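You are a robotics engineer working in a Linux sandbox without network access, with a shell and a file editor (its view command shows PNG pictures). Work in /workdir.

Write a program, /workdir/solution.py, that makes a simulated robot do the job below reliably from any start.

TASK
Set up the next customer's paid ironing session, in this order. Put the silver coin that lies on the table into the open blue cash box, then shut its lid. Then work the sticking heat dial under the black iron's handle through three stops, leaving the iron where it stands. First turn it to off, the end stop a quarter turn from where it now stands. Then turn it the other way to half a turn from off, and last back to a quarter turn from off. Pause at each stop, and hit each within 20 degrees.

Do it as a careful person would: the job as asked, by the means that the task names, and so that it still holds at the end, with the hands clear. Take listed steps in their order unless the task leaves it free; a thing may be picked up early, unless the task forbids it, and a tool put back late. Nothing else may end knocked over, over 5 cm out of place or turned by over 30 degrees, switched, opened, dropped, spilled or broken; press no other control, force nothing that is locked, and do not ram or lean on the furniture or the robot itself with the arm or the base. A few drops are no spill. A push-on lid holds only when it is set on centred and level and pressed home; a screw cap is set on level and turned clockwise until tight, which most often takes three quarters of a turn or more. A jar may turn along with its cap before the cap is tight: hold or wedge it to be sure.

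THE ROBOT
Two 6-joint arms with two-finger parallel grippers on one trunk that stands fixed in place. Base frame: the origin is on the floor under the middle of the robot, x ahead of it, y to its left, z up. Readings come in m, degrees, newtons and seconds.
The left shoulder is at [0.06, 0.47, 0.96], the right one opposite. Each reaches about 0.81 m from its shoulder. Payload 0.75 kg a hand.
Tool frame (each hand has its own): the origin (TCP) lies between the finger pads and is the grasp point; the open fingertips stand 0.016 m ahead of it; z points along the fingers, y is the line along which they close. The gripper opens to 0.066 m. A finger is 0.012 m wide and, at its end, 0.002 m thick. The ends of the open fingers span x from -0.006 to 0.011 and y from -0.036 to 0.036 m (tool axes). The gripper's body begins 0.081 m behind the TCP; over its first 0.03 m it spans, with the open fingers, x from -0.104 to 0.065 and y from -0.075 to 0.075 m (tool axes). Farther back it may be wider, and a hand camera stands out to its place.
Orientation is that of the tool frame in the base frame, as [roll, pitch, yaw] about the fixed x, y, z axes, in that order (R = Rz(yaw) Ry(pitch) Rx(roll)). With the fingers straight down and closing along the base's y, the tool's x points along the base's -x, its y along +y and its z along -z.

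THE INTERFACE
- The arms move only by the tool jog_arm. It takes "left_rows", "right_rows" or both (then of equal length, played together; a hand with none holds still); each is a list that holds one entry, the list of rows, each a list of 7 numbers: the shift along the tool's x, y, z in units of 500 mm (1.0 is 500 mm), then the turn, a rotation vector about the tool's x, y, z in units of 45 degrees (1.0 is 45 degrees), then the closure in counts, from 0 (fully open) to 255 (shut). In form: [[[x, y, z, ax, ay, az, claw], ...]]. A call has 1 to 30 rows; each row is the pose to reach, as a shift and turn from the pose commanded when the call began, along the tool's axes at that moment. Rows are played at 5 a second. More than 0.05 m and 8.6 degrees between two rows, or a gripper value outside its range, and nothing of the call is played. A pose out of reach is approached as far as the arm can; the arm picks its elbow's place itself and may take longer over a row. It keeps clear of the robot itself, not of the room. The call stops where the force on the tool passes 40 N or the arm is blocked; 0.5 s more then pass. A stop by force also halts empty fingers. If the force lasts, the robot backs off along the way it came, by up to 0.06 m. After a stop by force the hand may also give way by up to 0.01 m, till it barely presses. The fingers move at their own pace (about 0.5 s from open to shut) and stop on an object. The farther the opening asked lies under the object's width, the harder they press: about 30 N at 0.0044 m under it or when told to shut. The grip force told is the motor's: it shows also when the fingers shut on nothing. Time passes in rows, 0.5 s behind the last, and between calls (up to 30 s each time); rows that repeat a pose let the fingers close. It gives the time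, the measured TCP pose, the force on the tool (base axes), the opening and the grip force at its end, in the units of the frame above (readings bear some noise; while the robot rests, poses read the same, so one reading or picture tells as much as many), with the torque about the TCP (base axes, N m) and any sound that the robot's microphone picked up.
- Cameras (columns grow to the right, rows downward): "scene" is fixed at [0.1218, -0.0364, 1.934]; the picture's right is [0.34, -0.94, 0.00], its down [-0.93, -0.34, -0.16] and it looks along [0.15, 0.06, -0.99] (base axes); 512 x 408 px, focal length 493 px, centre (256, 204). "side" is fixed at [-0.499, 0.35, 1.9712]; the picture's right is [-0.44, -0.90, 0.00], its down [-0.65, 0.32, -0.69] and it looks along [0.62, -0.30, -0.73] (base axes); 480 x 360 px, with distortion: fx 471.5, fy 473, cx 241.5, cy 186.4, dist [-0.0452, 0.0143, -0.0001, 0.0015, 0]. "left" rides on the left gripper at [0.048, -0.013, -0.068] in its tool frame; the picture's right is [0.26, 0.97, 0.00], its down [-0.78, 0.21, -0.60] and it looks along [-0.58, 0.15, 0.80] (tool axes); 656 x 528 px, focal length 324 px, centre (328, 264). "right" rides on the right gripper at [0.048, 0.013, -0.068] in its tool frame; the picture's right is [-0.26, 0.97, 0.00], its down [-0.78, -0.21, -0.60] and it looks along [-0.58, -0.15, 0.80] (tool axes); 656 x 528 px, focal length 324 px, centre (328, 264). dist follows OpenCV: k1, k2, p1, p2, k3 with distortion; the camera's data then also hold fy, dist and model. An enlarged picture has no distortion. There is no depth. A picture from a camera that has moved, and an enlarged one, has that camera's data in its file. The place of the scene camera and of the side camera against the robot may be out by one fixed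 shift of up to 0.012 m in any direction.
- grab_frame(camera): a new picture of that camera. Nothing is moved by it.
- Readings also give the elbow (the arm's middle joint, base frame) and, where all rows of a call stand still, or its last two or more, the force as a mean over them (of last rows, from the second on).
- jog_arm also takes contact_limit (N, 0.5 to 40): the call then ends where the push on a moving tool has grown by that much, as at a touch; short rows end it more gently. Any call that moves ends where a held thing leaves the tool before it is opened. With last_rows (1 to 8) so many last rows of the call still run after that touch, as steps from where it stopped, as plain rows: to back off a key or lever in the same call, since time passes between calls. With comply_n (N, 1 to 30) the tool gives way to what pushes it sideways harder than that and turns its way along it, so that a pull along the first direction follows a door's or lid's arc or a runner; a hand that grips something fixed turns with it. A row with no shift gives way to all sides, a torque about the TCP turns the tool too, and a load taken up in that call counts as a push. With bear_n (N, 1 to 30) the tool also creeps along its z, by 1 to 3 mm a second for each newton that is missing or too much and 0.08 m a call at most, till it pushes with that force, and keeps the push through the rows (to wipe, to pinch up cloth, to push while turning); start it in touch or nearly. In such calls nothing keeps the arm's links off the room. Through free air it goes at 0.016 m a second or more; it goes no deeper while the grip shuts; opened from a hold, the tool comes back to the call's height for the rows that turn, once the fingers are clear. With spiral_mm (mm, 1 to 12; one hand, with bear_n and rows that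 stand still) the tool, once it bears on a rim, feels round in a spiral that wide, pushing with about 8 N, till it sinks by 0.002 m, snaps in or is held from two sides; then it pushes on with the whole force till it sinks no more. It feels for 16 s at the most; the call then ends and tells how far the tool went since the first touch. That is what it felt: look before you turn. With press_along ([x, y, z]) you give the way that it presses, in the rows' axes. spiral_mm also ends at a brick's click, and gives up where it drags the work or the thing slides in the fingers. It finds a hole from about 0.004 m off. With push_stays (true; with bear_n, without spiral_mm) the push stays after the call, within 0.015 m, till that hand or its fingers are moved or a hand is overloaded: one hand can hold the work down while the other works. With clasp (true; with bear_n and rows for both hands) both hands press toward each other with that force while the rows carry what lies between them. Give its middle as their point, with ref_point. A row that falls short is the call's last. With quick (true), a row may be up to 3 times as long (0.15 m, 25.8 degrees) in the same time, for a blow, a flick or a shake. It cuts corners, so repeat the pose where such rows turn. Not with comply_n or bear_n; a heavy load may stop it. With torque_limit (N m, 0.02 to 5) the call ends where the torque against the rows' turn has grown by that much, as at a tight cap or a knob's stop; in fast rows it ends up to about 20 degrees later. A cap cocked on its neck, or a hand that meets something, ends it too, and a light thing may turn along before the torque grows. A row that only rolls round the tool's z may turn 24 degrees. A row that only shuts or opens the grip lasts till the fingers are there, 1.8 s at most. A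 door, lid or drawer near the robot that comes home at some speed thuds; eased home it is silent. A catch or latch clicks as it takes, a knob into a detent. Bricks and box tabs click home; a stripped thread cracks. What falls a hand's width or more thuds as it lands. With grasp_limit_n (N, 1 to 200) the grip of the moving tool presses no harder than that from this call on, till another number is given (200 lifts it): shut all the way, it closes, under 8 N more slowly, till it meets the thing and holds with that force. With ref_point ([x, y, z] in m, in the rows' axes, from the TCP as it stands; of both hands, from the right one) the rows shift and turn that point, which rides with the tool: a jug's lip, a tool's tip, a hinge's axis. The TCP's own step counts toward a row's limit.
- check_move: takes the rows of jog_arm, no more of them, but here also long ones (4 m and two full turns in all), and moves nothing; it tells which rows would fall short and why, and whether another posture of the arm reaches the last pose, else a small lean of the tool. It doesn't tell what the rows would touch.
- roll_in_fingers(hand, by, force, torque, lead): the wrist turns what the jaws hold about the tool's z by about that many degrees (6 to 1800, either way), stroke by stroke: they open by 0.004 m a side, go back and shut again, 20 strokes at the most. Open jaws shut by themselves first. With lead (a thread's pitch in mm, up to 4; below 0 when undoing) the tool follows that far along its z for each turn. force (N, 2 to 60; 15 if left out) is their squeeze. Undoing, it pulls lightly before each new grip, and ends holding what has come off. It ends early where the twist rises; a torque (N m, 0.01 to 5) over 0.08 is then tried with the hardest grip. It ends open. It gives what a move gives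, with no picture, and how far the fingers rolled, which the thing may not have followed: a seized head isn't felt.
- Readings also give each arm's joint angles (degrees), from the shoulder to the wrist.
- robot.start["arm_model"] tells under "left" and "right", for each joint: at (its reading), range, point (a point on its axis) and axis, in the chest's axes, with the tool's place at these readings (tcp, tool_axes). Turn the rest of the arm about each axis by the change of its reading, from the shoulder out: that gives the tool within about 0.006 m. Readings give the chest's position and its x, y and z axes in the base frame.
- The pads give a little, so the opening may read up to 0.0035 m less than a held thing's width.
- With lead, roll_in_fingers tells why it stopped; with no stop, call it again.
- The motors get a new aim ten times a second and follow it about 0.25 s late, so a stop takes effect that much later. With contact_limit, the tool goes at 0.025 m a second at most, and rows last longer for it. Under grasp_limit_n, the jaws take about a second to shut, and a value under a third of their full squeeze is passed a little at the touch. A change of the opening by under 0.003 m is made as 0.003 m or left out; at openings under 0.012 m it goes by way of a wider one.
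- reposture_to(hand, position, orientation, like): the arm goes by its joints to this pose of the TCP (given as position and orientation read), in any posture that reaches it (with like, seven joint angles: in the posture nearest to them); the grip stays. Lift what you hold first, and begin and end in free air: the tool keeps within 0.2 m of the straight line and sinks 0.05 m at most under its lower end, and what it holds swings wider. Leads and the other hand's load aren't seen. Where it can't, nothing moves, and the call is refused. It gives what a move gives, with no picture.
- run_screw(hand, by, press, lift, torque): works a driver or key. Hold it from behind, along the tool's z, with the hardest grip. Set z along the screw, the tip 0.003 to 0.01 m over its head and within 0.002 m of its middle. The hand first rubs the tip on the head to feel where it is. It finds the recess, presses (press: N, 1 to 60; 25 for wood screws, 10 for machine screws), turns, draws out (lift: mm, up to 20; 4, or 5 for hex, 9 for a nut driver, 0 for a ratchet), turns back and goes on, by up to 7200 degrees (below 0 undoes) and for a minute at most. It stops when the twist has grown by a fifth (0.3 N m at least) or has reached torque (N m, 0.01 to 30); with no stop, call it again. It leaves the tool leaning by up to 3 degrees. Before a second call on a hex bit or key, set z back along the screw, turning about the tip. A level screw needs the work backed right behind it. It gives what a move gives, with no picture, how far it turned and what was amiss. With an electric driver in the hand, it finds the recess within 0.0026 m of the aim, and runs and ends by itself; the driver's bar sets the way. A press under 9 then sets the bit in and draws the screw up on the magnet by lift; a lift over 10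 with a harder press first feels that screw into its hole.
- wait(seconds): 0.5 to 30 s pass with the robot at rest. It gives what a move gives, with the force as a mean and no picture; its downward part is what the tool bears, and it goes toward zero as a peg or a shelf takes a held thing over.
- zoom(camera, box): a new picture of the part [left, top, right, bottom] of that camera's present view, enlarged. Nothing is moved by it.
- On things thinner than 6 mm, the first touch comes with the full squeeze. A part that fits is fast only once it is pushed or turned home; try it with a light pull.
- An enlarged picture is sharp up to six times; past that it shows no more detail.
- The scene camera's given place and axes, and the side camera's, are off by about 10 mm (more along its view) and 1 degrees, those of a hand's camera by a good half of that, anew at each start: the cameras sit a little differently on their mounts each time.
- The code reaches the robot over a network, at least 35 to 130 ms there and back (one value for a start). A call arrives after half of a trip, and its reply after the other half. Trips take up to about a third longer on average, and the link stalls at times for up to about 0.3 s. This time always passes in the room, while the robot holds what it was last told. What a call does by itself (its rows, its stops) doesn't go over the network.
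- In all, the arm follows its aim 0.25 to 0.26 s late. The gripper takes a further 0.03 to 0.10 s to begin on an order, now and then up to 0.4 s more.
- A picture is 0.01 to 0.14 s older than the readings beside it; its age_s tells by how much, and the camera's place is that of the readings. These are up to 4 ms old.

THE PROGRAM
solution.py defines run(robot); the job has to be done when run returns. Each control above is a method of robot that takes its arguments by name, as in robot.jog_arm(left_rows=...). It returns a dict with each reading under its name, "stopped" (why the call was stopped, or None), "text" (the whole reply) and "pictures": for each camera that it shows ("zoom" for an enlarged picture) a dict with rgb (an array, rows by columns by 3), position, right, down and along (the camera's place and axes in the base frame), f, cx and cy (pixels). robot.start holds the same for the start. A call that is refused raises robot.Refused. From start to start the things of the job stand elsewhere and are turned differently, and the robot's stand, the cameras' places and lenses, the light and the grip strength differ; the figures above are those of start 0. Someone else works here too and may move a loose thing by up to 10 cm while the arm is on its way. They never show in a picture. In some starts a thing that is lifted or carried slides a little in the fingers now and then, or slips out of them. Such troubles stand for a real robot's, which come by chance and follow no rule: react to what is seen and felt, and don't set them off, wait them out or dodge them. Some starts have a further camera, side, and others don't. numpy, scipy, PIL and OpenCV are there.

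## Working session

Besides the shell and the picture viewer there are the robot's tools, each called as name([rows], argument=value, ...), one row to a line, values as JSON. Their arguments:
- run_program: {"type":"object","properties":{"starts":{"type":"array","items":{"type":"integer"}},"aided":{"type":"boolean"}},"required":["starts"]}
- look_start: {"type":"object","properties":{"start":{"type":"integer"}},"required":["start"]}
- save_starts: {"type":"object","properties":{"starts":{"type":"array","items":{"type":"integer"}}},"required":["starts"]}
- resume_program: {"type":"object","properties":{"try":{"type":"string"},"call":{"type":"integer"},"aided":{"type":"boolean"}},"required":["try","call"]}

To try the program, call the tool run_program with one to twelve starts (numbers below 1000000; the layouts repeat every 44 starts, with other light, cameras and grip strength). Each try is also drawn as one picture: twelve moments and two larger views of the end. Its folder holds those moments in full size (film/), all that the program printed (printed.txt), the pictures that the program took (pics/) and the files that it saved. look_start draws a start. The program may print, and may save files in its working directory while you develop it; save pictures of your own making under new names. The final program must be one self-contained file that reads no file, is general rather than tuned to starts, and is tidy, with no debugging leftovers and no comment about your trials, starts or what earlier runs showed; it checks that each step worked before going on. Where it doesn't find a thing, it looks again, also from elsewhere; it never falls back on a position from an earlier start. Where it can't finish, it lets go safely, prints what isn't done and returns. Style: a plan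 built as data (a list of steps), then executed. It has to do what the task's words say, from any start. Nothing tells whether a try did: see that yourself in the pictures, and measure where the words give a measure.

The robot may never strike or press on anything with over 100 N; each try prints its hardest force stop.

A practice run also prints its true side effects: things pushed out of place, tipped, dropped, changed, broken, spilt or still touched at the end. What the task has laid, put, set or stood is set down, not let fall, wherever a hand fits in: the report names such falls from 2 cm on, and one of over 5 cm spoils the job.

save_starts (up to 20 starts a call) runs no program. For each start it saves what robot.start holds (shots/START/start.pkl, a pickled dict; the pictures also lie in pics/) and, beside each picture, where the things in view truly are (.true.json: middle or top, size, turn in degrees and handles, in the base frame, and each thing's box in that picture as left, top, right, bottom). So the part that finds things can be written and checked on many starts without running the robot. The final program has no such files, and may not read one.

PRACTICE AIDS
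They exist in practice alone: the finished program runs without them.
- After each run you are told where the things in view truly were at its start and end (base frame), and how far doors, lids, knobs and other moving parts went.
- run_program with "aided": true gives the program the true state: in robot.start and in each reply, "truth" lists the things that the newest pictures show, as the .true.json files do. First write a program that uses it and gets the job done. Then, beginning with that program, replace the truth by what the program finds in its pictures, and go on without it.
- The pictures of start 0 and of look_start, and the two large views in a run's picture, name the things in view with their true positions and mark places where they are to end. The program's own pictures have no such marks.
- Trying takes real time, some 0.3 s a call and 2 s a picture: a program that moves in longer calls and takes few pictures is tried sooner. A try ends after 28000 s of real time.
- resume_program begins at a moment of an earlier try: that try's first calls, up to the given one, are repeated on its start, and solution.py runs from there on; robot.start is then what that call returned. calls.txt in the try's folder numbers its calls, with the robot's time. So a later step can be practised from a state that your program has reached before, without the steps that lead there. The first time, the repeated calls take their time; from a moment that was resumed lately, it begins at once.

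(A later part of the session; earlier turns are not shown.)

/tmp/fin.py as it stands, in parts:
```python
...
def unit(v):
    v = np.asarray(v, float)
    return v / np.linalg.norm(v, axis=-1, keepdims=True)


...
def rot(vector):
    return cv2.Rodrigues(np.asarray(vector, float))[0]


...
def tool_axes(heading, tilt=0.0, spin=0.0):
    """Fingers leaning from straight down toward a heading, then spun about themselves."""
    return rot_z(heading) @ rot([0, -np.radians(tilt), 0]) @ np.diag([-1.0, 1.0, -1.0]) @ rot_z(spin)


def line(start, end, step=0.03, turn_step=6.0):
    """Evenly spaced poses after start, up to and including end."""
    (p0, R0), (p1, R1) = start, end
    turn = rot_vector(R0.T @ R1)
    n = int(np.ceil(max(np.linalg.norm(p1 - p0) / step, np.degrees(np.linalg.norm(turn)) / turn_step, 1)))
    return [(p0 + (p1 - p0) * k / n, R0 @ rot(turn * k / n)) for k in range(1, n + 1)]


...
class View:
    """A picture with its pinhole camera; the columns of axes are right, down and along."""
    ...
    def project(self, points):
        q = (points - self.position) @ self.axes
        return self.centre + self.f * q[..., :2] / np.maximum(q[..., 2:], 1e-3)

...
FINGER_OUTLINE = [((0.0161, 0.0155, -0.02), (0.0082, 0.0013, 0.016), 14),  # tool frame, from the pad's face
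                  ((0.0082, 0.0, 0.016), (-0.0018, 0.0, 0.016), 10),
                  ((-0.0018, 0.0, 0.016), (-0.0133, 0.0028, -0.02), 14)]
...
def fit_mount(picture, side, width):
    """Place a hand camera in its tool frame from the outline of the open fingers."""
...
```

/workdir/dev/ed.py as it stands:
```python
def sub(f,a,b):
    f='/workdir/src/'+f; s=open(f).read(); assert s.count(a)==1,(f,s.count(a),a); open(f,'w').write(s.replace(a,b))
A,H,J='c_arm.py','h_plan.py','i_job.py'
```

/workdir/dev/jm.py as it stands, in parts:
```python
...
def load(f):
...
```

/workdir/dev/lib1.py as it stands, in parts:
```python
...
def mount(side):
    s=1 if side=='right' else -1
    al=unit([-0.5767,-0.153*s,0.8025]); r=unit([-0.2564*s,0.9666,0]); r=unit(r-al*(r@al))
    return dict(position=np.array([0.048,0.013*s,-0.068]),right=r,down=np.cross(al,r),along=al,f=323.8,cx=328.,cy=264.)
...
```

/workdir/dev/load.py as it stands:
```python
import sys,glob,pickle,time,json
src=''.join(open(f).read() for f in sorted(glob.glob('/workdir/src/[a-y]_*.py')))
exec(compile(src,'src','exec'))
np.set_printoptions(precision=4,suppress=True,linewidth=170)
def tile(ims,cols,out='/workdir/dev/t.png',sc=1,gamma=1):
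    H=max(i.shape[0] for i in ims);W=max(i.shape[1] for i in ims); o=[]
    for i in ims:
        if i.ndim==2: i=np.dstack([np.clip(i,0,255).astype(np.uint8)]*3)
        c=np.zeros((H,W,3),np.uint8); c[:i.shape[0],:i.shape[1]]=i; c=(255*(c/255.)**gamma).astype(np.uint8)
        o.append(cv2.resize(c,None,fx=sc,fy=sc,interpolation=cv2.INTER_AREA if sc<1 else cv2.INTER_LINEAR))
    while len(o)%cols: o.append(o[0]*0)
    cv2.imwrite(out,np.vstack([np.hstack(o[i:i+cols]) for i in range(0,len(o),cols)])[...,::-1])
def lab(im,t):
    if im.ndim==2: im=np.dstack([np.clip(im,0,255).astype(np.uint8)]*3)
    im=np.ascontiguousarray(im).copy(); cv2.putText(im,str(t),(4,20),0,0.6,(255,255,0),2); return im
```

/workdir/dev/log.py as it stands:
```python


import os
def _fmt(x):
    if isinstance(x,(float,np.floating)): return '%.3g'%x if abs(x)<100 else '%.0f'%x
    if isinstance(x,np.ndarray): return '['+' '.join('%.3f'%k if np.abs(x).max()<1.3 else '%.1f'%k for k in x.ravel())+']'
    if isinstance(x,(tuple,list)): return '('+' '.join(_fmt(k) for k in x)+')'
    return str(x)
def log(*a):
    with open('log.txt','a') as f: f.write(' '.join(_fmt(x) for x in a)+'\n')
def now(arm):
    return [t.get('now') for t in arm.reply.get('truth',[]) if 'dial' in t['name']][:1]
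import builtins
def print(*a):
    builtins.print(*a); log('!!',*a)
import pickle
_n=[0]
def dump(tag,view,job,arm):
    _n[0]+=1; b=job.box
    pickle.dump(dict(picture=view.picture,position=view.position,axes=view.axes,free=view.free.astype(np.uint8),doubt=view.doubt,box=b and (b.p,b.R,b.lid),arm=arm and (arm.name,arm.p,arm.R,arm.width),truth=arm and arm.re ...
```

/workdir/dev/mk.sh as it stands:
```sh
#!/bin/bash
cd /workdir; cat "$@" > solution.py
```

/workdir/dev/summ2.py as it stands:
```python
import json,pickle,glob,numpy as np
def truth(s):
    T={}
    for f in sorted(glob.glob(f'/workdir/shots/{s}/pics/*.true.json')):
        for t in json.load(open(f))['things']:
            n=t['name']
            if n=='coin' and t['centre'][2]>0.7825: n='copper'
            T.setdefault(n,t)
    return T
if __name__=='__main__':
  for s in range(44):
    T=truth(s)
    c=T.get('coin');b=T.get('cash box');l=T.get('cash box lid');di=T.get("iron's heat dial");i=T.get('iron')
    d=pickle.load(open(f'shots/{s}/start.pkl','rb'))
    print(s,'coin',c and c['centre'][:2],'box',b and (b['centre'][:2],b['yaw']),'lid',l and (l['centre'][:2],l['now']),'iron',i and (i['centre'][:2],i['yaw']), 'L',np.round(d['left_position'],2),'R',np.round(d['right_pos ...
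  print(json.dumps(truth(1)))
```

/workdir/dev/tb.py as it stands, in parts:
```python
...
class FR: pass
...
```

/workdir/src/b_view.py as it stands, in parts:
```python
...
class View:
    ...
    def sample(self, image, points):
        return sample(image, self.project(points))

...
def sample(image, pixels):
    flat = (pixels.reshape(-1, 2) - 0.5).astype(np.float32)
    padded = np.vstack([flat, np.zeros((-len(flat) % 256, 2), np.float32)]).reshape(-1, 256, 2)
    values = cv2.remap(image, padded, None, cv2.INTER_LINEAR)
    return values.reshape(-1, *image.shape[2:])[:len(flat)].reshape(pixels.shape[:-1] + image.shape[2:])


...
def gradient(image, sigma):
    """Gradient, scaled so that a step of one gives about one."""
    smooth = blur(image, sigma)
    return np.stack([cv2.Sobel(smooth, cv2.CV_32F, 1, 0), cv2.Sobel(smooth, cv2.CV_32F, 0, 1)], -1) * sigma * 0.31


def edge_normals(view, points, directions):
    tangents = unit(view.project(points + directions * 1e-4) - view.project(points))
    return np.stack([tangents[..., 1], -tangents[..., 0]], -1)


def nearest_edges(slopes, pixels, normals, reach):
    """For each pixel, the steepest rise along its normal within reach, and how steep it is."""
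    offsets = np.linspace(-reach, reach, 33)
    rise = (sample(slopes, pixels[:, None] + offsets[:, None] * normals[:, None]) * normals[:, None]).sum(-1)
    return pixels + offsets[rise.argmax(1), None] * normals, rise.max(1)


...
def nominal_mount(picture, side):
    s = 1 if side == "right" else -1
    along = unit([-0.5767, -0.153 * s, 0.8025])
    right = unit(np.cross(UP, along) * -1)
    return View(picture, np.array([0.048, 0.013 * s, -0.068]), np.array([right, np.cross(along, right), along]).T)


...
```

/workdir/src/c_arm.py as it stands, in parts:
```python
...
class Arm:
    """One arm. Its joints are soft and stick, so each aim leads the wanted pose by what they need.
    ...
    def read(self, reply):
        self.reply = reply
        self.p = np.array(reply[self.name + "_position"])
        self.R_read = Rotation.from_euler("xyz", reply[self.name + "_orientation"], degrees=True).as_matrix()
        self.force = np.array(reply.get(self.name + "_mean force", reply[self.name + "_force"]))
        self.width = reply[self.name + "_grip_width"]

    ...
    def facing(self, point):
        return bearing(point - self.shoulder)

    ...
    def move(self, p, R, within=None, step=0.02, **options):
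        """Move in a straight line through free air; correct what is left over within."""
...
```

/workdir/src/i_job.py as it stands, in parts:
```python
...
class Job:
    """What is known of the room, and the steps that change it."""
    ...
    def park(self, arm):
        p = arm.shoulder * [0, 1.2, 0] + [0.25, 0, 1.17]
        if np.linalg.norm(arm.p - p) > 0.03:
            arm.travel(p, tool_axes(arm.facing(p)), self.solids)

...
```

View /workdir/dev/t.png

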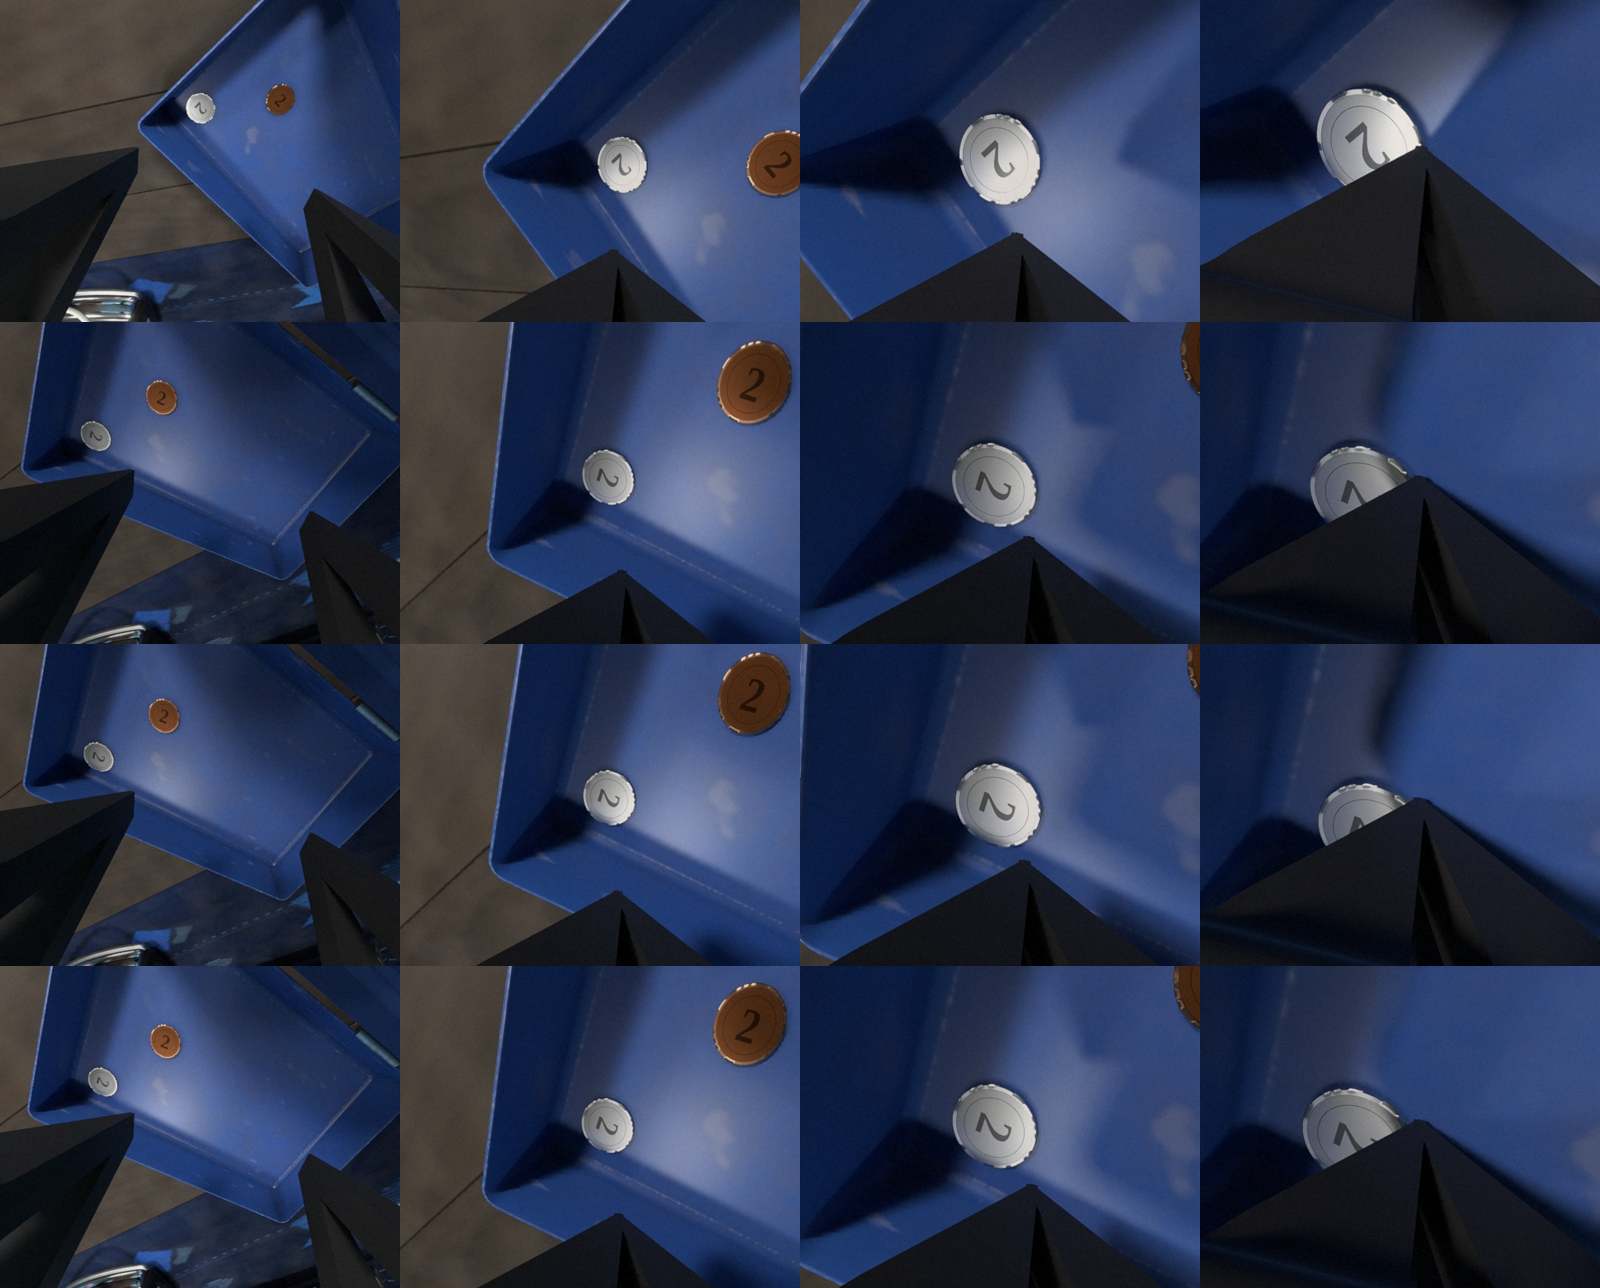

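```bash
cd /workdir && sed -n 1,124p src/b_view.py; ls shots | tr '\n' ' '; cat runs/049_start50/pics/101_zoom.json
```

```text
# ---------------------------------------------------------------- pictures

class View:
    """A picture with its pinhole camera; the columns of axes are right, down and along."""

    def __init__(self, picture, position=None, axes=None):
        self.picture, self.rgb = picture, picture["rgb"]
        self.f, self.centre = picture["f"], np.array([picture["cx"], picture["cy"]])
        self.position = np.array(picture["position"]) if position is None else position
        self.axes = np.array([picture[k] for k in ("right", "down", "along")]).T if axes is None else axes
        self.size = np.array(self.rgb.shape[1::-1])
        self.free = np.ones(self.rgb.shape[:2], np.float32)  # 0 where the fingers are in the way
        self.doubt = np.radians(1.0)  # how far the camera's axes may be out

    def project(self, points):
        q = (points - self.position) @ self.axes
        return self.centre + self.f * q[..., :2] / np.maximum(q[..., 2:], 1e-3)

    def on_plane(self, pixels, z):
        q = (np.asarray(pixels, float) - self.centre) / self.f
        rays = np.concatenate([q, np.ones_like(q[..., :1])], -1) @ self.axes.T
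        return self.position + rays * (z - self.position[2]) / rays[..., 2:]

    def scale(self, point):
        """Pixels to a metre at a point."""
        return self.f / ((point - self.position) @ self.axes[:, 2])

    def shows(self, points, margin=0):
        pixels = self.project(points)
        return ((pixels >= margin) & (pixels <= self.size - margin)).all(-1)

    def sample(self, image, points):
        return sample(image, self.project(points))

    def from_above(self, image, middle, half, step):
        """The level plane through middle, with x to the right and y upward, and its points."""
        n = int(half / step)
        x, y = np.meshgrid(np.arange(-n, n + 1) * step, np.arange(n, -n - 1, -1) * step)
        points = middle + np.stack([x, y, 0 * x], -1)
        return self.sample(image, points), points


def sample(image, pixels):
    flat = (pixels.reshape(-1, 2) - 0.5).astype(np.float32)
    padded = np.vstack([flat, np.zeros((-len(flat) % 256, 2), np.float32)]).reshape(-1, 256, 2)
    values = cv2.remap(image, padded, None, cv2.INTER_LINEAR)
    return values.reshape(-1, *image.shape[2:])[:len(flat)].reshape(pixels.shape[:-1] + image.shape[2:])


def blur(image, sigma):
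    return cv2.GaussianBlur(image.astype(np.float32), (0, 0), sigma)


def disc(radius):
    return cv2.getStructuringElement(cv2.MORPH_ELLIPSE, (2 * int(max(radius, 1)) + 1,) * 2)


def gradient(image, sigma):
    """Gradient, scaled so that a step of one gives about one."""
    smooth = blur(image, sigma)
    return np.stack([cv2.Sobel(smooth, cv2.CV_32F, 1, 0), cv2.Sobel(smooth, cv2.CV_32F, 0, 1)], -1) * sigma * 0.31


def edge_normals(view, points, directions):
    tangents = unit(view.project(points + directions * 1e-4) - view.project(points))
    return np.stack([tangents[..., 1], -tangents[..., 0]], -1)


def nearest_edges(slopes, pixels, normals, reach):
    """For each pixel, the steepest rise along its normal within reach, and how steep it is."""
    offsets = np.linspace(-reach, reach, 33)
    rise = (sample(slopes, pixels[:, None] + offsets[:, None] * normals[:, None]) * normals[:, None]).sum(-1)
    return pixels + offsets[rise.argmax(1), None] * normals, rise.max(1)


def polish(cost, x, spread):
    simplex = x + np.vstack([np.zeros(len(x)), np.eye(len(x))]) * spread
    return minimize(cost, x, method="Nelder-Mead",
                    options=dict(initial_simplex=simplex, xatol=0.02, fatol=1e-4, maxfev=500))


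# ---------------------------------------------------------------- hand cameras

FINGER_OUTLINE = [((0.0161, 0.0155, -0.02), (0.0082, 0.0013, 0.016), 14),  # tool frame, from the pad's face
                  ((0.0082, 0.0, 0.016), (-0.0018, 0.0, 0.016), 10),
                  ((-0.0018, 0.0, 0.016), (-0.0133, 0.0028, -0.02), 14)]


def nominal_mount(picture, side):
    s = 1 if side == "right" else -1
    along = unit([-0.5767, -0.153 * s, 0.8025])
    right = unit(np.cross(UP, along) * -1)
    return View(picture, np.array([0.048, 0.013 * s, -0.068]), np.array([right, np.cross(along, right), along]).T)


def fit_mount(picture, side, width):
    """Place a hand camera in its tool frame from the outline of the open fingers."""
    nominal = nominal_mount(picture, side)
    points, directions = [], []
    for s in (-1, 1):
        for a, b, n in FINGER_OUTLINE:
            a, b = (np.add(end, [0, width / 2, 0]) * [1, s, 1] for end in (a, b))
            points += [a + (b - a) * (k + 0.5) / n for k in range(n)]
            directions += [unit(a - b) * s] * n
    points, directions = np.array(points), np.array(directions)

    def moved(x):
        return View(picture, nominal.position + x[:3], rot(x[3:]) @ nominal.axes)

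    light = np.log(picture["rgb"].max(2) + 10.0)
    steps = np.arange(-0.018, 0.0181, 0.0012)
    shifts = np.stack(np.meshgrid(steps, steps, steps), -1).reshape(-1, 3)
    rises = (nominal.sample(gradient(light, 2.5), points - shifts[:, None])
             * edge_normals(nominal, points, directions)).sum(-1)
    scores = np.clip(rises, -0.1, 0.3).mean(1)
    x, slopes = np.r_[shifts[scores.argmax()], 0, 0, 0], gradient(light, 1.0)
    for reach in (4, 2.5, 2):
        normals = edge_normals(moved(x), points, directions)
        targets, rise = nearest_edges(slopes, moved(x).project(points), normals, reach)
        x = least_squares(lambda x: np.r_[((moved(x).project(points) - targets) * normals).sum(1) * (rise > 0.08) / 0.4,
                                          x[3:] / 0.008], x, x_scale=[0.001] * 3 + [0.01] * 3, loss="soft_l1").x
    return moved(x)


0 1 10 11 12 13 132 14 15 16 17 18 19 2 20 21 22 23 24 25 26 27 28 29 3 30 31 32 33 34 35 36 37 38 39 4 40 41 42 43 44 45 5 6 7 8 88 89 9 {"position": [0.3507, 0.1125, 0.8655], "right": [0.0975, 0.9117, -0.3991], "down": [0.862, 0.1231, 0.4917], "along": [0.4975, -0.3919, -0.7739], "f": 798.8, "cx": 353.9, "cy": 367.6, "age_s": 0.038}
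```

save_starts(starts=[50])

```text
shots/50: start.pkl, pics/000_scene.true.json, pics/000_right.true.json, pics/000_left.true.json, pics/000_side.true.json
```

```bash
cd /workdir/dev && cat > e20.py <<'EOF'
from tb import *
from PIL import Image
r=FR(); r.start=pickle.load(open('/workdir/shots/50/start.pkl','rb')); a=Arm(r,'left')
m=a.mount; print(m.position, a.width)
ims=[]
def drawf(pic,width):
    v=View(pic,m.position,m.axes); im=v.rgb.copy()
    for s in (-1,1):
        for A_,B_,n in FINGER_OUTLINE:
            P=[np.add(e,[0,width/2,0])*[1,s,1] for e in (A_,B_)]
            q=v.project(np.array(P)); cv2.line(im,tuple(np.round(q[0]).astype(int)),tuple(np.round(q[1]).astype(int)),(255,255,0),1)
    return im
ims.append(drawf(m.picture,a.width))
for n,w in ((101,0),(95,0),(61,0.037)):
    p=json.load(open('/workdir/runs/049_start50/pics/%03d_zoom.json'%n)); p['rgb']=np.array(Image.open('/workdir/runs/049_start50/pics/%03d_zoom.png'%n).convert('RGB'))
    ims.append(drawf(p,w))
tile(ims,2,gamma=0.6)
EOF
python3 e20.py
```

```text
[ 0.0532 -0.0111 -0.0779] 0.066
```

View /workdir/dev/t.png

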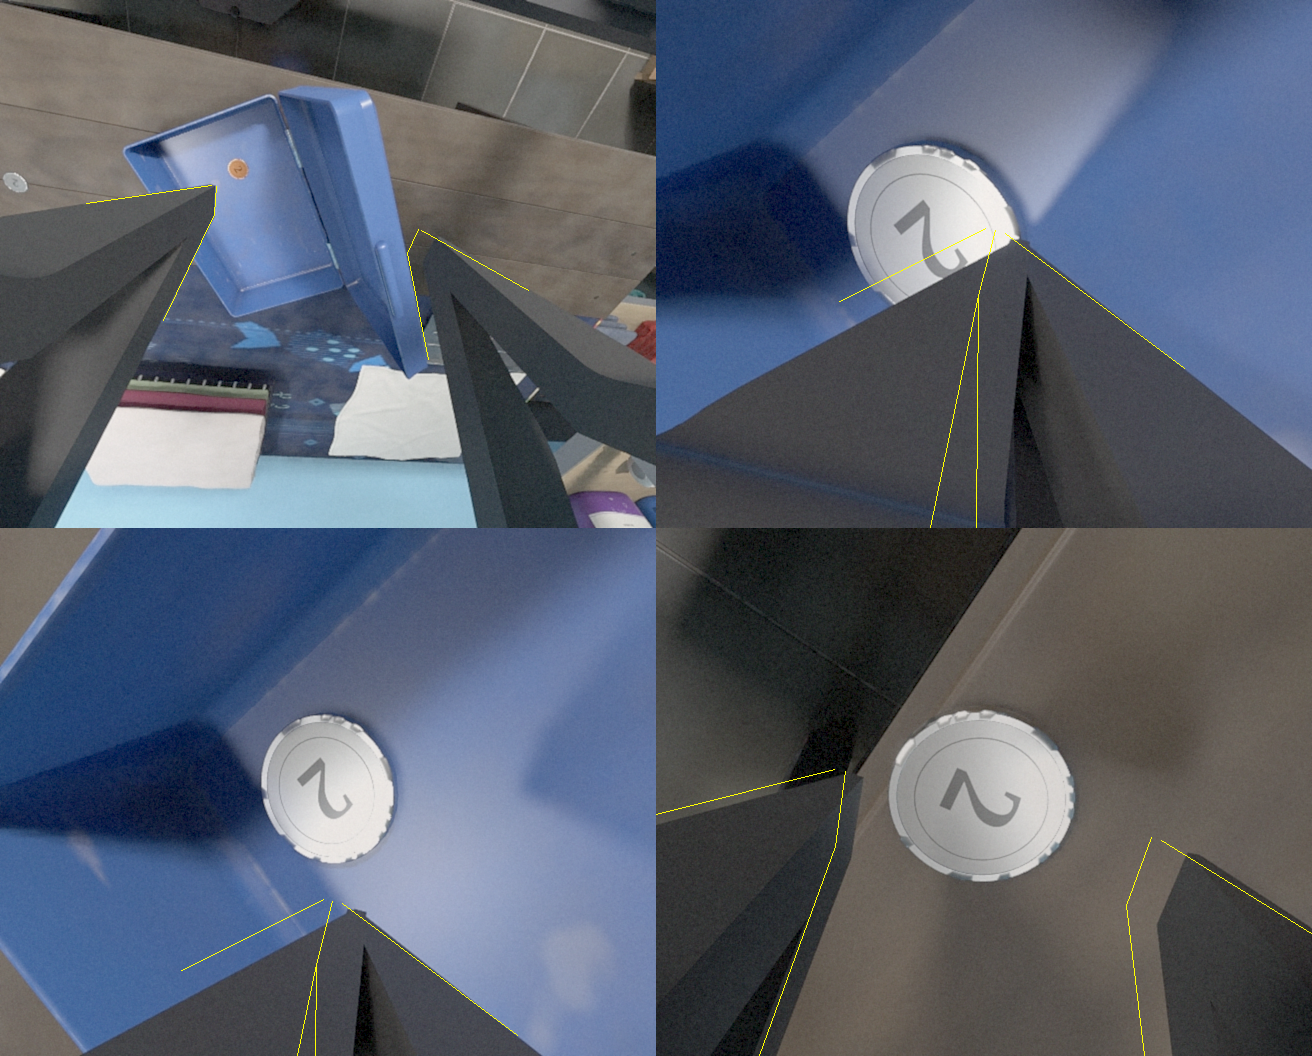

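```bash
cd /workdir/dev && cat > e21.py <<'EOF'
from tb import *
from PIL import Image
from multiprocessing import Pool
import os
def pic(f):
    p=json.load(open(f[:-3]+'json')); p['rgb']=np.array(Image.open(f).convert('RGB')); return p
def job(arg):
    d,side=arg; fs=sorted(glob.glob(d+'/pics/*_%s.png'%side))[:5]
    if len(fs)<3: return None
    M=[fit_mount(pic(f),side,0.066) for f in fs]
    tips=np.array([m.project(np.array([0.003,0,0.016])) for m in M]); P=np.array([m.position for m in M])
    return d[-12:],side,fs[0][-14:],(np.linalg.norm(P-np.median(P,0),axis=1)*1e3).round(1),np.linalg.norm(tips-np.median(tips,0),axis=1).round(1)
if __name__=='__main__':
    seen={}
    for d in sorted(glob.glob('/workdir/runs/0[234]*_start*')):
        if len(glob.glob(d+'/pics/*_left.png'))>=3: seen[d.split('start')[1]]=d
    print(len(seen),os.cpu_count())
    with Pool(4) as p: R=[r for r in p.map(job,[(d,s) for d in seen.values() for s in ('left','right')]) if r]
    allp=np.concatenate([r[3] for r in R]); print(len(R),np.percentile(allp,[50,75,90,95,99]))
    for r in R:
        if r[3].max()>2: print(*r)
EOF
time python3 e21.py; ls ../runs/049_start50/pics | head -12
```

```text
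67 2
73 [ 0.3    0.6   13.15  19.205 30.69 ]
s/025_start4 left s/000_left.png [18.3 18.1 34.2 35.2  4.2] [ 1.1  1.6 47.  18.1 57.3]
/029_start10 left s/000_left.png [ 0.2  0.1 30.2  0.2  0.6] [ 0.1  0.2 56.7  0.   0.2]
/026_start12 left s/000_left.png [ 0.3  0.4 25.3 13.4 25.5] [ 0.   0.3 83.4 50.7 78.4]
/026_start13 left s/000_left.png [ 0.6  0.2 28.6 13.3 14.7] [ 0.5  0.2 86.4 31.3 62.3]
/026_start18 left s/000_left.png [11.3 11.4  9.4 13.2 14.7] [67.9 68.2  7.1  5.5  7.6]
s/026_start2 left s/000_left.png [14.5 14.2 11.7  5.9 13.5] [35.8 35.9 19.3  0.  37. ]
/026_start20 left s/000_left.png [ 0.3  0.  20.3 18.2 20.7] [ 0.3  0.  67.4 51.2 99. ]
/026_start22 left s/000_left.png [ 1.5  1.2 18.8 16.8 17.1] [ 0.   0.4 70.8 60.4 57.7]
s/026_start3 left s/000_left.png [ 0.2  0.1 27.1 31.2 16.9] [ 0.2  0.2 91.  28.1 57.7]
s/026_start6 left s/000_left.png [ 3.9  8.1 17.1 25.7 19.7] [ 0.  18.  60.7 43.6 68.6]
s/026_start6 right /000_right.png [ 0.1  0.1 21.8] [ 0.1  0.  81.9]
s/029_start8 left s/000_left.png [ 0.6  0.3  0.2  0.3 28.3] [ 0.6  0.2  0.4  0.  53.9]
/029_start17 left s/000_left.png [ 0.3  0.6  0.3 27.7  0.2] [ 0.   0.2  0.2 90.3  0.4]
/029_start33 left s/000_left.png [ 0.3  0.3 21.9  0.2  0.1] [ 0.2  0.2 67.9  0.2  0.3]
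/029_start37 left s/000_left.png [ 0.2  0.2 82.9  0.2  0.1] [ 0.3  0.1 21.9  0.1  0.1]
/029_start41 left s/000_left.png [ 0.   0.   0.4  0.1 29. ] [ 0.   0.   0.   0.1 61.7]
042_start132 left s/000_left.png [ 0.1  0.4 12.7 12.2  2.1] [ 0.1  0.1 20.  18.4  2.7]
042_start176 left s/000_left.png [ 8.5  8.9  4.8 15.9  5.1] [ 9.2  9.6  0.  55.5  4.2]
/043_start44 left s/000_left.png [16.9  0.   0.3] [17.4  0.1  0.8]
/049_start50 left s/000_left.png [10.2  0.6  0.8  0.1  0.3] [11.1  0.6  0.2  0.   0.5]
000_left.json
000_left.png
000_right.json
000_right.png
000_scene.json
000_scene.png
000_side.json
000_side.png
004_zoom.json
004_zoom.png
005_zoom.json
005_zoom.png
real	0m38.765s
user	1m5.007s
sys	0m10.481s
```

```bash
cd /workdir && cat > dev/test_mount.py <<'EOF'

def run(robot):
    job=Job(robot); pics={a.name:[robot.start['pictures'][a.name]] for a in job.arms}
    for a in job.arms:
        job.park(a); pics[a.name].append(robot.grab_frame(camera=a.name)['pictures'][a.name])
        p=a.shoulder*[0,1.2,0]+[0.25,0,1.17]
        for tilt,spin in ((25,0),):
            a.move(p,tool_axes(a.facing(p)-np.sign(p[1])*60,tilt,spin)); pics[a.name].append(robot.grab_frame(camera=a.name)['pictures'][a.name])
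    pickle.dump(pics,open('mount.pkl','wb'))
EOF
dev/mk.sh src/[a-i]_*.py dev/log.py dev/test_mount.py
```

```text
(no output)
```

run_program(starts=[50,44,176,6,18,2,61,62,63,64,65,66], aided=true)

```text
start 50: the program ran to its end; ended at 15 s after 8 calls; force stops 0; side effects: none; picture: runs/051_start50/film.png
truly, at the start (base frame, m): coin middle [0.455, -0.124, 0.781], turned -100.0 degrees; cash box middle [0.44, 0.16, 0.806], turned 29.0 degrees; cash box lid middle [0.377, 0.273, 0.914], turned to 105.0 degrees (shut 0.0, open 105.0); iron's heat dial middle [0.644, -0.172, 0.832], turned to 90.0 degrees (shut 0.0, open 270.0); coin middle [0.387, 0.136, 0.785], turned 38.0 degrees
truly, at the end (base frame, m): coin middle [0.455, -0.124, 0.781], turned -100.0 degrees; cash box middle [0.44, 0.16, 0.806], turned 29.0 degrees; cash box lid middle [0.377, 0.273, 0.914], turned to 105.0 degrees (shut 0.0, open 105.0); iron's heat dial middle [0.644, -0.172, 0.832], turned to 90.0 degrees (shut 0.0, open 270.0)
truly, parts that move: cash box lid turns from 0 (shut) to 105 (open) degrees: 105 at the start, 105 to 105 on the way, 105 at the end; iron's heat dial turns from 0 (shut) to 270 (open) degrees: 90 at the start, 90 to 90 on the way, 90 at the end

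start 44: the program ran to its end; ended at 12 s after 8 calls; force stops 0; side effects: none; picture: runs/051_start44/film.png
truly, at the start (base frame, m): coin middle [0.274, 0.12, 0.781], turned -59.0 degrees; cash box middle [0.28, 0.324, 0.806], turned 95.0 degrees; cash box lid middle [0.282, 0.324, 0.856], turned to -0.0 degrees (shut 0.0, open 105.0); iron's heat dial middle [0.584, -0.261, 0.832], turned to 90.0 degrees (shut 0.0, open 270.0)
truly, at the end (base frame, m): coin middle [0.274, 0.12, 0.781], turned -59.0 degrees; cash box middle [0.28, 0.324, 0.806], turned 95.0 degrees; cash box lid middle [0.282, 0.324, 0.856], turned to -0.0 degrees (shut 0.0, open 105.0); iron's heat dial middle [0.584, -0.261, 0.832], turned to 90.0 degrees (shut 0.0, open 270.0)
truly, parts that move: cash box lid turns from 0 (shut) to 105 (open) degrees: -0 at the start, -0 to -0 on the way, -0 at the end; iron's heat dial turns from 0 (shut) to 270 (open) degrees: 90 at the start, 90 to 90 on the way, 90 at the end

start 176: the program ran to its end; ended at 11 s after 8 calls; force stops 0; side effects: none; picture: runs/051_start176/film.png
truly, at the start (base frame, m): coin middle [0.274, 0.12, 0.781], turned -59.0 degrees; cash box middle [0.28, 0.324, 0.806], turned 95.0 degrees; cash box lid middle [0.282, 0.324, 0.856], turned to -0.0 degrees (shut 0.0, open 105.0); iron's heat dial middle [0.584, -0.261, 0.832], turned to 90.0 degrees (shut 0.0, open 270.0)
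truly, at the end (base frame, m): coin middle [0.274, 0.12, 0.781], turned -59.0 degrees; cash box middle [0.28, 0.324, 0.806], turned 95.0 degrees; cash box lid middle [0.282, 0.324, 0.856], turned to -0.0 degrees (shut 0.0, open 105.0); iron's heat dial middle [0.584, -0.261, 0.832], turned to 90.0 degrees (shut 0.0, open 270.0)
truly, parts that move: cash box lid turns from 0 (shut) to 105 (open) degrees: -0 at the start, -0 to -0 on the way, -0 at the end; iron's heat dial turns from 0 (shut) to 270 (open) degrees: 90 at the start, 90 to 90 on the way, 90 at the end

start 6: the program ran to its end; ended at 15 s after 8 calls; force stops 0; side effects: none; picture: runs/051_start6/film.png
truly, at the start (base frame, m): coin middle [0.455, -0.124, 0.781], turned -100.0 degrees; cash box middle [0.44, 0.16, 0.806], turned 29.0 degrees; cash box lid middle [0.377, 0.273, 0.914], turned to 105.0 degrees (shut 0.0, open 105.0); iron's heat dial middle [0.644, -0.172, 0.832], turned to 90.0 degrees (shut 0.0, open 270.0); coin middle [0.387, 0.136, 0.785], turned 38.0 degrees
truly, at the end (base frame, m): coin middle [0.455, -0.124, 0.781], turned -100.0 degrees; cash box middle [0.44, 0.16, 0.806], turned 29.0 degrees; cash box lid middle [0.377, 0.273, 0.914], turned to 105.0 degrees (shut 0.0, open 105.0); iron's heat dial middle [0.644, -0.172, 0.832], turned to 90.0 degrees (shut 0.0, open 270.0)
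truly, parts that move: cash box lid turns from 0 (shut) to 105 (open) degrees: 105 at the start, 105 to 105 on the way, 105 at the end; iron's heat dial turns from 0 (shut) to 270 (open) degrees: 90 at the start, 90 to 90 on the way, 90 at the end

start 18: the program ran to its end; ended at 16 s after 8 calls; force stops 0; side effects: none; picture: runs/051_start18/film.png
truly, at the start (base frame, m): coin middle [0.369, -0.057, 0.781], turned 168.0 degrees; cash box middle [0.393, 0.158, 0.806], turned -100.0 degrees; cash box lid middle [0.521, 0.135, 0.914], turned to 105.0 degrees (shut 0.0, open 105.0); iron's heat dial middle [0.54, -0.172, 0.832], turned to 90.0 degrees (shut 0.0, open 270.0); coin middle [0.408, 0.213, 0.785], turned -91.0 degrees; iron middle [0.54, -0.157, 0.834], turned 90.0 degrees
truly, at the end (base frame, m): coin middle [0.369, -0.057, 0.781], turned 168.0 degrees; cash box middle [0.393, 0.158, 0.806], turned -100.0 degrees; cash box lid middle [0.521, 0.135, 0.914], turned to 105.0 degrees (shut 0.0, open 105.0); iron's heat dial middle [0.54, -0.172, 0.832], turned to 90.0 degrees (shut 0.0, open 270.0)
truly, parts that move: cash box lid turns from 0 (shut) to 105 (open) degrees: 105 at the start, 105 to 105 on the way, 105 at the end; iron's heat dial turns from 0 (shut) to 270 (open) degrees: 90 at the start, 90 to 90 on the way, 90 at the end

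start 2: the program ran to its end; ended at 16 s after 8 calls; force stops 0; side effects: none; picture: runs/051_start2/film.png
truly, at the start (base frame, m): coin middle [0.365, -0.137, 0.781], turned -47.0 degrees; cash box middle [0.423, 0.054, 0.807], turned -15.0 degrees; cash box lid middle [0.456, 0.18, 0.914], turned to 105.0 degrees (shut 0.0, open 105.0); iron's heat dial middle [0.654, -0.333, 0.832], turned to 90.0 degrees (shut 0.0, open 270.0); coin middle [0.369, 0.074, 0.785], turned -6.0 degrees
truly, at the end (base frame, m): coin middle [0.365, -0.137, 0.781], turned -47.0 degrees; cash box middle [0.423, 0.054, 0.807], turned -15.0 degrees; cash box lid middle [0.456, 0.18, 0.914], turned to 105.0 degrees (shut 0.0, open 105.0); iron's heat dial middle [0.654, -0.333, 0.832], turned to 90.0 degrees (shut 0.0, open 270.0)
truly, parts that move: cash box lid turns from 0 (shut) to 105 (open) degrees: 105 at the start, 105 to 105 on the way, 105 at the end; iron's heat dial turns from 0 (shut) to 270 (open) degrees: 90 at the start, 90 to 90 on the way, 90 at the end

start 61: the program ran to its end; ended at 12 s after 8 calls; force stops 0; side effects: none; picture: runs/051_start61/film.png
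truly, at the start (base frame, m): coin middle [0.456, -0.025, 0.781], turned -25.0 degrees; cash box middle [0.358, 0.284, 0.806], turned -178.0 degrees; cash box lid middle [0.362, 0.154, 0.914], turned to 105.0 degrees (shut 0.0, open 105.0); iron's heat dial middle [0.54, -0.222, 0.832], turned to 90.0 degrees (shut 0.0, open 270.0); coin middle [0.415, 0.281, 0.785], turned -169.0 degrees
truly, at the end (base frame, m): coin middle [0.456, -0.025, 0.781], turned -25.0 degrees; cash box middle [0.358, 0.284, 0.806], turned -178.0 degrees; cash box lid middle [0.362, 0.154, 0.914], turned to 105.0 degrees (shut 0.0, open 105.0); iron's heat dial middle [0.54, -0.222, 0.832], turned to 90.0 degrees (shut 0.0, open 270.0)
truly, parts that move: cash box lid turns from 0 (shut) to 105 (open) degrees: 105 at the start, 105 to 105 on the way, 105 at the end; iron's heat dial turns from 0 (shut) to 270 (open) degrees: 90 at the start, 90 to 90 on the way, 90 at the end

start 62: the program ran to its end; ended at 15 s after 8 calls; force stops 0; side effects: none; picture: runs/051_start62/film.png
truly, at the start (base frame, m): coin middle [0.369, -0.057, 0.781], turned 168.0 degrees; cash box middle [0.393, 0.158, 0.806], turned -100.0 degrees; cash box lid middle [0.521, 0.135, 0.914], turned to 105.0 degrees (shut 0.0, open 105.0); iron's heat dial middle [0.54, -0.172, 0.832], turned to 90.0 degrees (shut 0.0, open 270.0); coin middle [0.408, 0.213, 0.785], turned -91.0 degrees; iron middle [0.54, -0.157, 0.834], turned 90.0 degrees
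truly, at the end (base frame, m): coin middle [0.369, -0.057, 0.781], turned 168.0 degrees; cash box middle [0.393, 0.158, 0.806], turned -100.0 degrees; cash box lid middle [0.521, 0.135, 0.914], turned to 105.0 degrees (shut 0.0, open 105.0); iron's heat dial middle [0.54, -0.172, 0.832], turned to 90.0 degrees (shut 0.0, open 270.0)
truly, parts that move: cash box lid turns from 0 (shut) to 105 (open) degrees: 105 at the start, 105 to 105 on the way, 105 at the end; iron's heat dial turns from 0 (shut) to 270 (open) degrees: 90 at the start, 90 to 90 on the way, 90 at the end

start 63: the program ran to its end; ended at 15 s after 8 calls; force stops 0; side effects: none; picture: runs/051_start63/film.png
truly, at the start (base frame, m): coin middle [0.453, 0.032, 0.781], turned -160.0 degrees; cash box middle [0.351, 0.252, 0.806], turned 68.0 degrees; cash box lid middle [0.23, 0.3, 0.914], turned to 105.0 degrees (shut 0.0, open 105.0); iron's heat dial middle [0.595, -0.209, 0.832], turned to 90.0 degrees (shut 0.0, open 270.0); coin middle [0.325, 0.201, 0.785], turned 77.0 degrees
truly, at the end (base frame, m): coin middle [0.453, 0.032, 0.781], turned -160.0 degrees; cash box middle [0.351, 0.252, 0.806], turned 68.0 degrees; cash box lid middle [0.23, 0.3, 0.914], turned to 105.0 degrees (shut 0.0, open 105.0); iron's heat dial middle [0.595, -0.209, 0.832], turned to 90.0 degrees (shut 0.0, open 270.0)
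truly, parts that move: cash box lid turns from 0 (shut) to 105 (open) degrees: 105 at the start, 105 to 105 on the way, 105 at the end; iron's heat dial turns from 0 (shut) to 270 (open) degrees: 90 at the start, 90 to 90 on the way, 90 at the end

start 64: the program ran to its end; ended at 12 s after 8 calls; force stops 0; side effects: none; picture: runs/051_start64/film.png
truly, at the start (base frame, m): coin middle [0.339, 0.023, 0.781], turned 87.0 degrees; cash box middle [0.373, 0.28, 0.806], turned 121.0 degrees; cash box lid middle [0.261, 0.214, 0.914], turned to 105.0 degrees (shut 0.0, open 105.0); iron's heat dial middle [0.633, -0.291, 0.832], turned to 90.0 degrees (shut 0.0, open 270.0); coin middle [0.398, 0.228, 0.785], turned 130.0 degrees; iron rest middle [0.61, 0.55, 0.793], turned -90.0 degrees
truly, at the end (base frame, m): coin middle [0.339, 0.023, 0.781], turned 87.0 degrees; cash box middle [0.373, 0.28, 0.806], turned 121.0 degrees; cash box lid middle [0.261, 0.214, 0.914], turned to 105.0 degrees (shut 0.0, open 105.0); iron's heat dial middle [0.633, -0.291, 0.832], turned to 90.0 degrees (shut 0.0, open 270.0)
truly, parts that move: cash box lid turns from 0 (shut) to 105 (open) degrees: 105 at the start, 105 to 105 on the way, 105 at the end; iron's heat dial turns from 0 (shut) to 270 (open) degrees: 90 at the start, 90 to 90 on the way, 90 at the end

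start 65: the program ran to its end; ended at 12 s after 8 calls; force stops 0; side effects: none; picture: runs/051_start65/film.png
truly, at the start (base frame, m): coin middle [0.344, 0.122, 0.781], turned 16.0 degrees; cash box middle [0.37, 0.302, 0.806], turned -1.0 degrees; cash box lid middle [0.372, 0.432, 0.914], turned to 105.0 degrees (shut 0.0, open 105.0); iron's heat dial middle [0.618, -0.164, 0.832], turned to 90.0 degrees (shut 0.0, open 270.0); coin middle [0.313, 0.308, 0.785], turned 8.0 degrees; iron rest middle [0.56, 0.6, 0.793], turned -90.0 degrees
truly, at the end (base frame, m): coin middle [0.344, 0.122, 0.781], turned 16.0 degrees; cash box middle [0.37, 0.302, 0.806], turned -1.0 degrees; cash box lid middle [0.372, 0.432, 0.914], turned to 105.0 degrees (shut 0.0, open 105.0); iron's heat dial middle [0.618, -0.164, 0.832], turned to 90.0 degrees (shut 0.0, open 270.0)
truly, parts that move: cash box lid turns from 0 (shut) to 105 (open) degrees: 105 at the start, 105 to 105 on the way, 105 at the end; iron's heat dial turns from 0 (shut) to 270 (open) degrees: 90 at the start, 90 to 90 on the way, 90 at the end

start 66: the program ran to its end; ended at 12 s after 8 calls; force stops 0; side effects: none; picture: runs/051_start66/film.png
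truly, at the start (base frame, m): coin middle [0.3, 0.04, 0.781], turned -142.0 degrees; cash box middle [0.329, 0.219, 0.806], turned -121.0 degrees; cash box lid middle [0.441, 0.153, 0.914], turned to 105.0 degrees (shut 0.0, open 105.0); iron's heat dial middle [0.603, -0.217, 0.832], turned to 90.0 degrees (shut 0.0, open 270.0); coin middle [0.363, 0.266, 0.785], turned -111.0 degrees
truly, at the end (base frame, m): coin middle [0.3, 0.04, 0.781], turned -142.0 degrees; cash box middle [0.329, 0.219, 0.806], turned -121.0 degrees; cash box lid middle [0.441, 0.153, 0.914], turned to 105.0 degrees (shut 0.0, open 105.0); iron's heat dial middle [0.603, -0.217, 0.832], turned to 90.0 degrees (shut 0.0, open 270.0)
truly, parts that move: cash box lid turns from 0 (shut) to 105 (open) degrees: 105 at the start, 105 to 105 on the way, 105 at the end; iron's heat dial turns from 0 (shut) to 270 (open) degrees: 90 at the start, 90 to 90 on the way, 90 at the end
```

```bash
cd /workdir/dev && cat > /tmp/e.py <<'EOF'
import sys; sys.path.insert(0,'/workdir/dev')
from ed import *
B='b_view.py'
s=open('/workdir/src/'+B).read()
i=s.index('def fit_mount')
s=s[:i]+'''def fit_mount(pictures, side, width):
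    """Place a hand camera in its tool frame from the outline of the open fingers, the same in all its pictures.

    Returns that view, and the share of the outline that the pictures bear out.
    """
    nominal = nominal_mount(pictures[0], side)
    points, directions = [], []
    for s in (-1, 1):
        for a, b, n in FINGER_OUTLINE:
            a, b = (np.add(end, [0, width / 2, 0]) * [1, s, 1] for end in (a, b))
            points += [a + (b - a) * (k + 0.5) / n for k in range(n)]
            directions += [unit(a - b) * s] * n
    points, directions = np.array(points), np.array(directions)

    def moved(x):
        return View(nominal.picture, nominal.position + x[:3], rot(x[3:]) @ nominal.axes)

    def misfit(x):
        return ((moved(x).project(points) - targets) * normals).sum(-1) / 0.4

    lights = [np.log(picture["rgb"].max(2) + 10.0) for picture in pictures]
    steps, normals = np.arange(-0.018, 0.0181, 0.0012), edge_normals(nominal, points, directions)
    shifts = np.stack(np.meshgrid(steps, steps, steps), -1).reshape(-1, 3)
    pixels = nominal.project(points - shifts[:, None])
    rises = sum(np.clip((sample(gradient(light, 2.5), pixels) * normals).sum(-1), -0.1, 0.3) for light in lights)
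    x, slopes = np.r_[shifts[rises.mean(1).argmax()], 0, 0, 0], [gradient(light, 1.0) for light in lights]
    for reach in (4, 2.5, 2):
        pixels, normals = moved(x).project(points), edge_normals(moved(x), points, directions)
        targets, rises = map(np.array, zip(*(nearest_edges(slope, pixels, normals, reach) for slope in slopes)))
        x = least_squares(lambda x: np.r_[misfit(x)[rises > 0.08], x[3:] / 0.008], x,
                          x_scale=[0.001] * 3 + [0.01] * 3, loss="soft_l1").x
    return moved(x), np.mean(((rises > 0.08) & (np.abs(misfit(x)) < 2)).any(0))
'''
open('/workdir/src/'+B,'w').write(s)
EOF
python3 /tmp/e.py; cat > e22.py <<'EOF'
from tb import *
ims=[]
for d in sorted(glob.glob('/workdir/runs/051_start*')):
    P=pickle.load(open(d+'/mount.pkl','rb'))
    for side,p in P.items():
        t=time.time(); ref,q=fit_mount(p,side,0.066); o='%s %s %.2f %.1fs |'%(d[-7:],side[0],q,time.time()-t)
        for k in ([0],[1],[2],[0,1]):
            m,q=fit_mount([p[i] for i in k],side,0.066); o+='  %s %.1f q%.2f'%(k,np.linalg.norm(m.position-ref.position)*1e3,q)
        print(o)
        if len(ims)<24: ims+=[p[0]['rgb'],p[1]['rgb'],p[2]['rgb']]
tile(ims,6,sc=0.35)
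EOF
python3 e22.py
```

```text
tart176 l 0.99 0.5s |  [0] 0.5 q0.93  [1] 0.5 q0.78  [2] 0.3 q0.95  [0, 1] 0.2 q0.95
tart176 r 1.00 0.3s |  [0] 0.1 q0.89  [1] 0.3 q0.87  [2] 0.3 q0.83  [0, 1] 0.1 q1.00
start18 l 1.00 0.3s |  [0] 0.2 q0.80  [1] 0.5 q0.72  [2] 0.3 q0.99  [0, 1] 0.3 q0.84
start18 r 1.00 0.3s |  [0] 0.3 q0.96  [1] 0.6 q0.83  [2] 6.7 q0.64  [0, 1] 0.1 q1.00
_start2 l 1.00 0.3s |  [0] 0.3 q0.96  [1] 0.5 q0.79  [2] 0.4 q0.87  [0, 1] 0.1 q0.96
_start2 r 1.00 0.3s |  [0] 0.3 q0.91  [1] 0.2 q0.75  [2] 0.3 q0.91  [0, 1] 0.1 q1.00
start44 l 0.99 0.3s |  [0] 17.1 q0.45  [1] 0.2 q0.71  [2] 0.1 q0.96  [0, 1] 0.2 q0.86
start44 r 1.00 0.3s |  [0] 0.3 q0.83  [1] 0.1 q0.95  [2] 0.2 q0.87  [0, 1] 0.1 q0.96
start50 l 1.00 0.3s |  [0] 10.2 q0.74  [1] 0.3 q0.79  [2] 0.2 q1.00  [0, 1] 9.2 q0.71
start50 r 1.00 0.4s |  [0] 0.5 q0.89  [1] 6.0 q0.59  [2] 0.1 q0.89  [0, 1] 0.0 q0.92
_start6 l 0.97 0.3s |  [0] 11.9 q0.49  [1] 0.4 q0.68  [2] 0.2 q0.91  [0, 1] 11.0 q0.51
_start6 r 1.00 0.3s |  [0] 0.2 q1.00  [1] 0.2 q0.80  [2] 0.2 q0.93  [0, 1] 0.1 q1.00
start61 l 0.97 0.3s |  [0] 0.2 q0.87  [1] 6.8 q0.47  [2] 0.3 q0.95  [0, 1] 0.1 q0.93
start61 r 0.99 0.3s |  [0] 0.6 q0.79  [1] 0.2 q0.95  [2] 7.2 q0.63  [0, 1] 0.1 q0.97
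start62 l 1.00 0.4s |  [0] 0.8 q0.84  [1] 0.3 q0.78  [2] 0.3 q1.00  [0, 1] 0.4 q0.86
start62 r 1.00 0.3s |  [0] 0.1 q0.92  [1] 0.4 q0.95  [2] 10.1 q0.72  [0, 1] 0.3 q1.00
start63 l 1.00 0.4s |  [0] 0.6 q0.87  [1] 0.4 q0.70  [2] 0.4 q0.95  [0, 1] 0.2 q0.91
start63 r 1.00 0.3s |  [0] 0.3 q0.89  [1] 0.1 q0.91  [2] 9.1 q0.61  [0, 1] 0.1 q0.97
start64 l 0.99 0.4s |  [0] 0.5 q0.82  [1] 6.2 q0.53  [2] 0.4 q0.95  [0, 1] 0.3 q0.89
start64 r 1.00 0.3s |  [0] 0.7 q0.86  [1] 8.3 q0.66  [2] 0.3 q0.97  [0, 1] 0.1 q0.97
start65 l 1.00 0.4s |  [0] 0.2 q0.86  [1] 2.7 q0.08  [2] 0.2 q0.97  [0, 1] 0.1 q0.93
start65 r 1.00 0.3s |  [0] 0.1 q0.95  [1] 0.4 q0.97  [2] 0.1 q0.91  [0, 1] 0.1 q0.99
start66 l 1.00 0.3s |  [0] 0.5 q0.83  [1] 0.3 q0.78  [2] 0.2 q1.00  [0, 1] 0.1 q0.88
start66 r 0.99 0.3s |  [0] 0.2 q0.99  [1] 0.2 q0.80  [2] 0.4 q0.83  [0, 1] 0.2 q1.00
```

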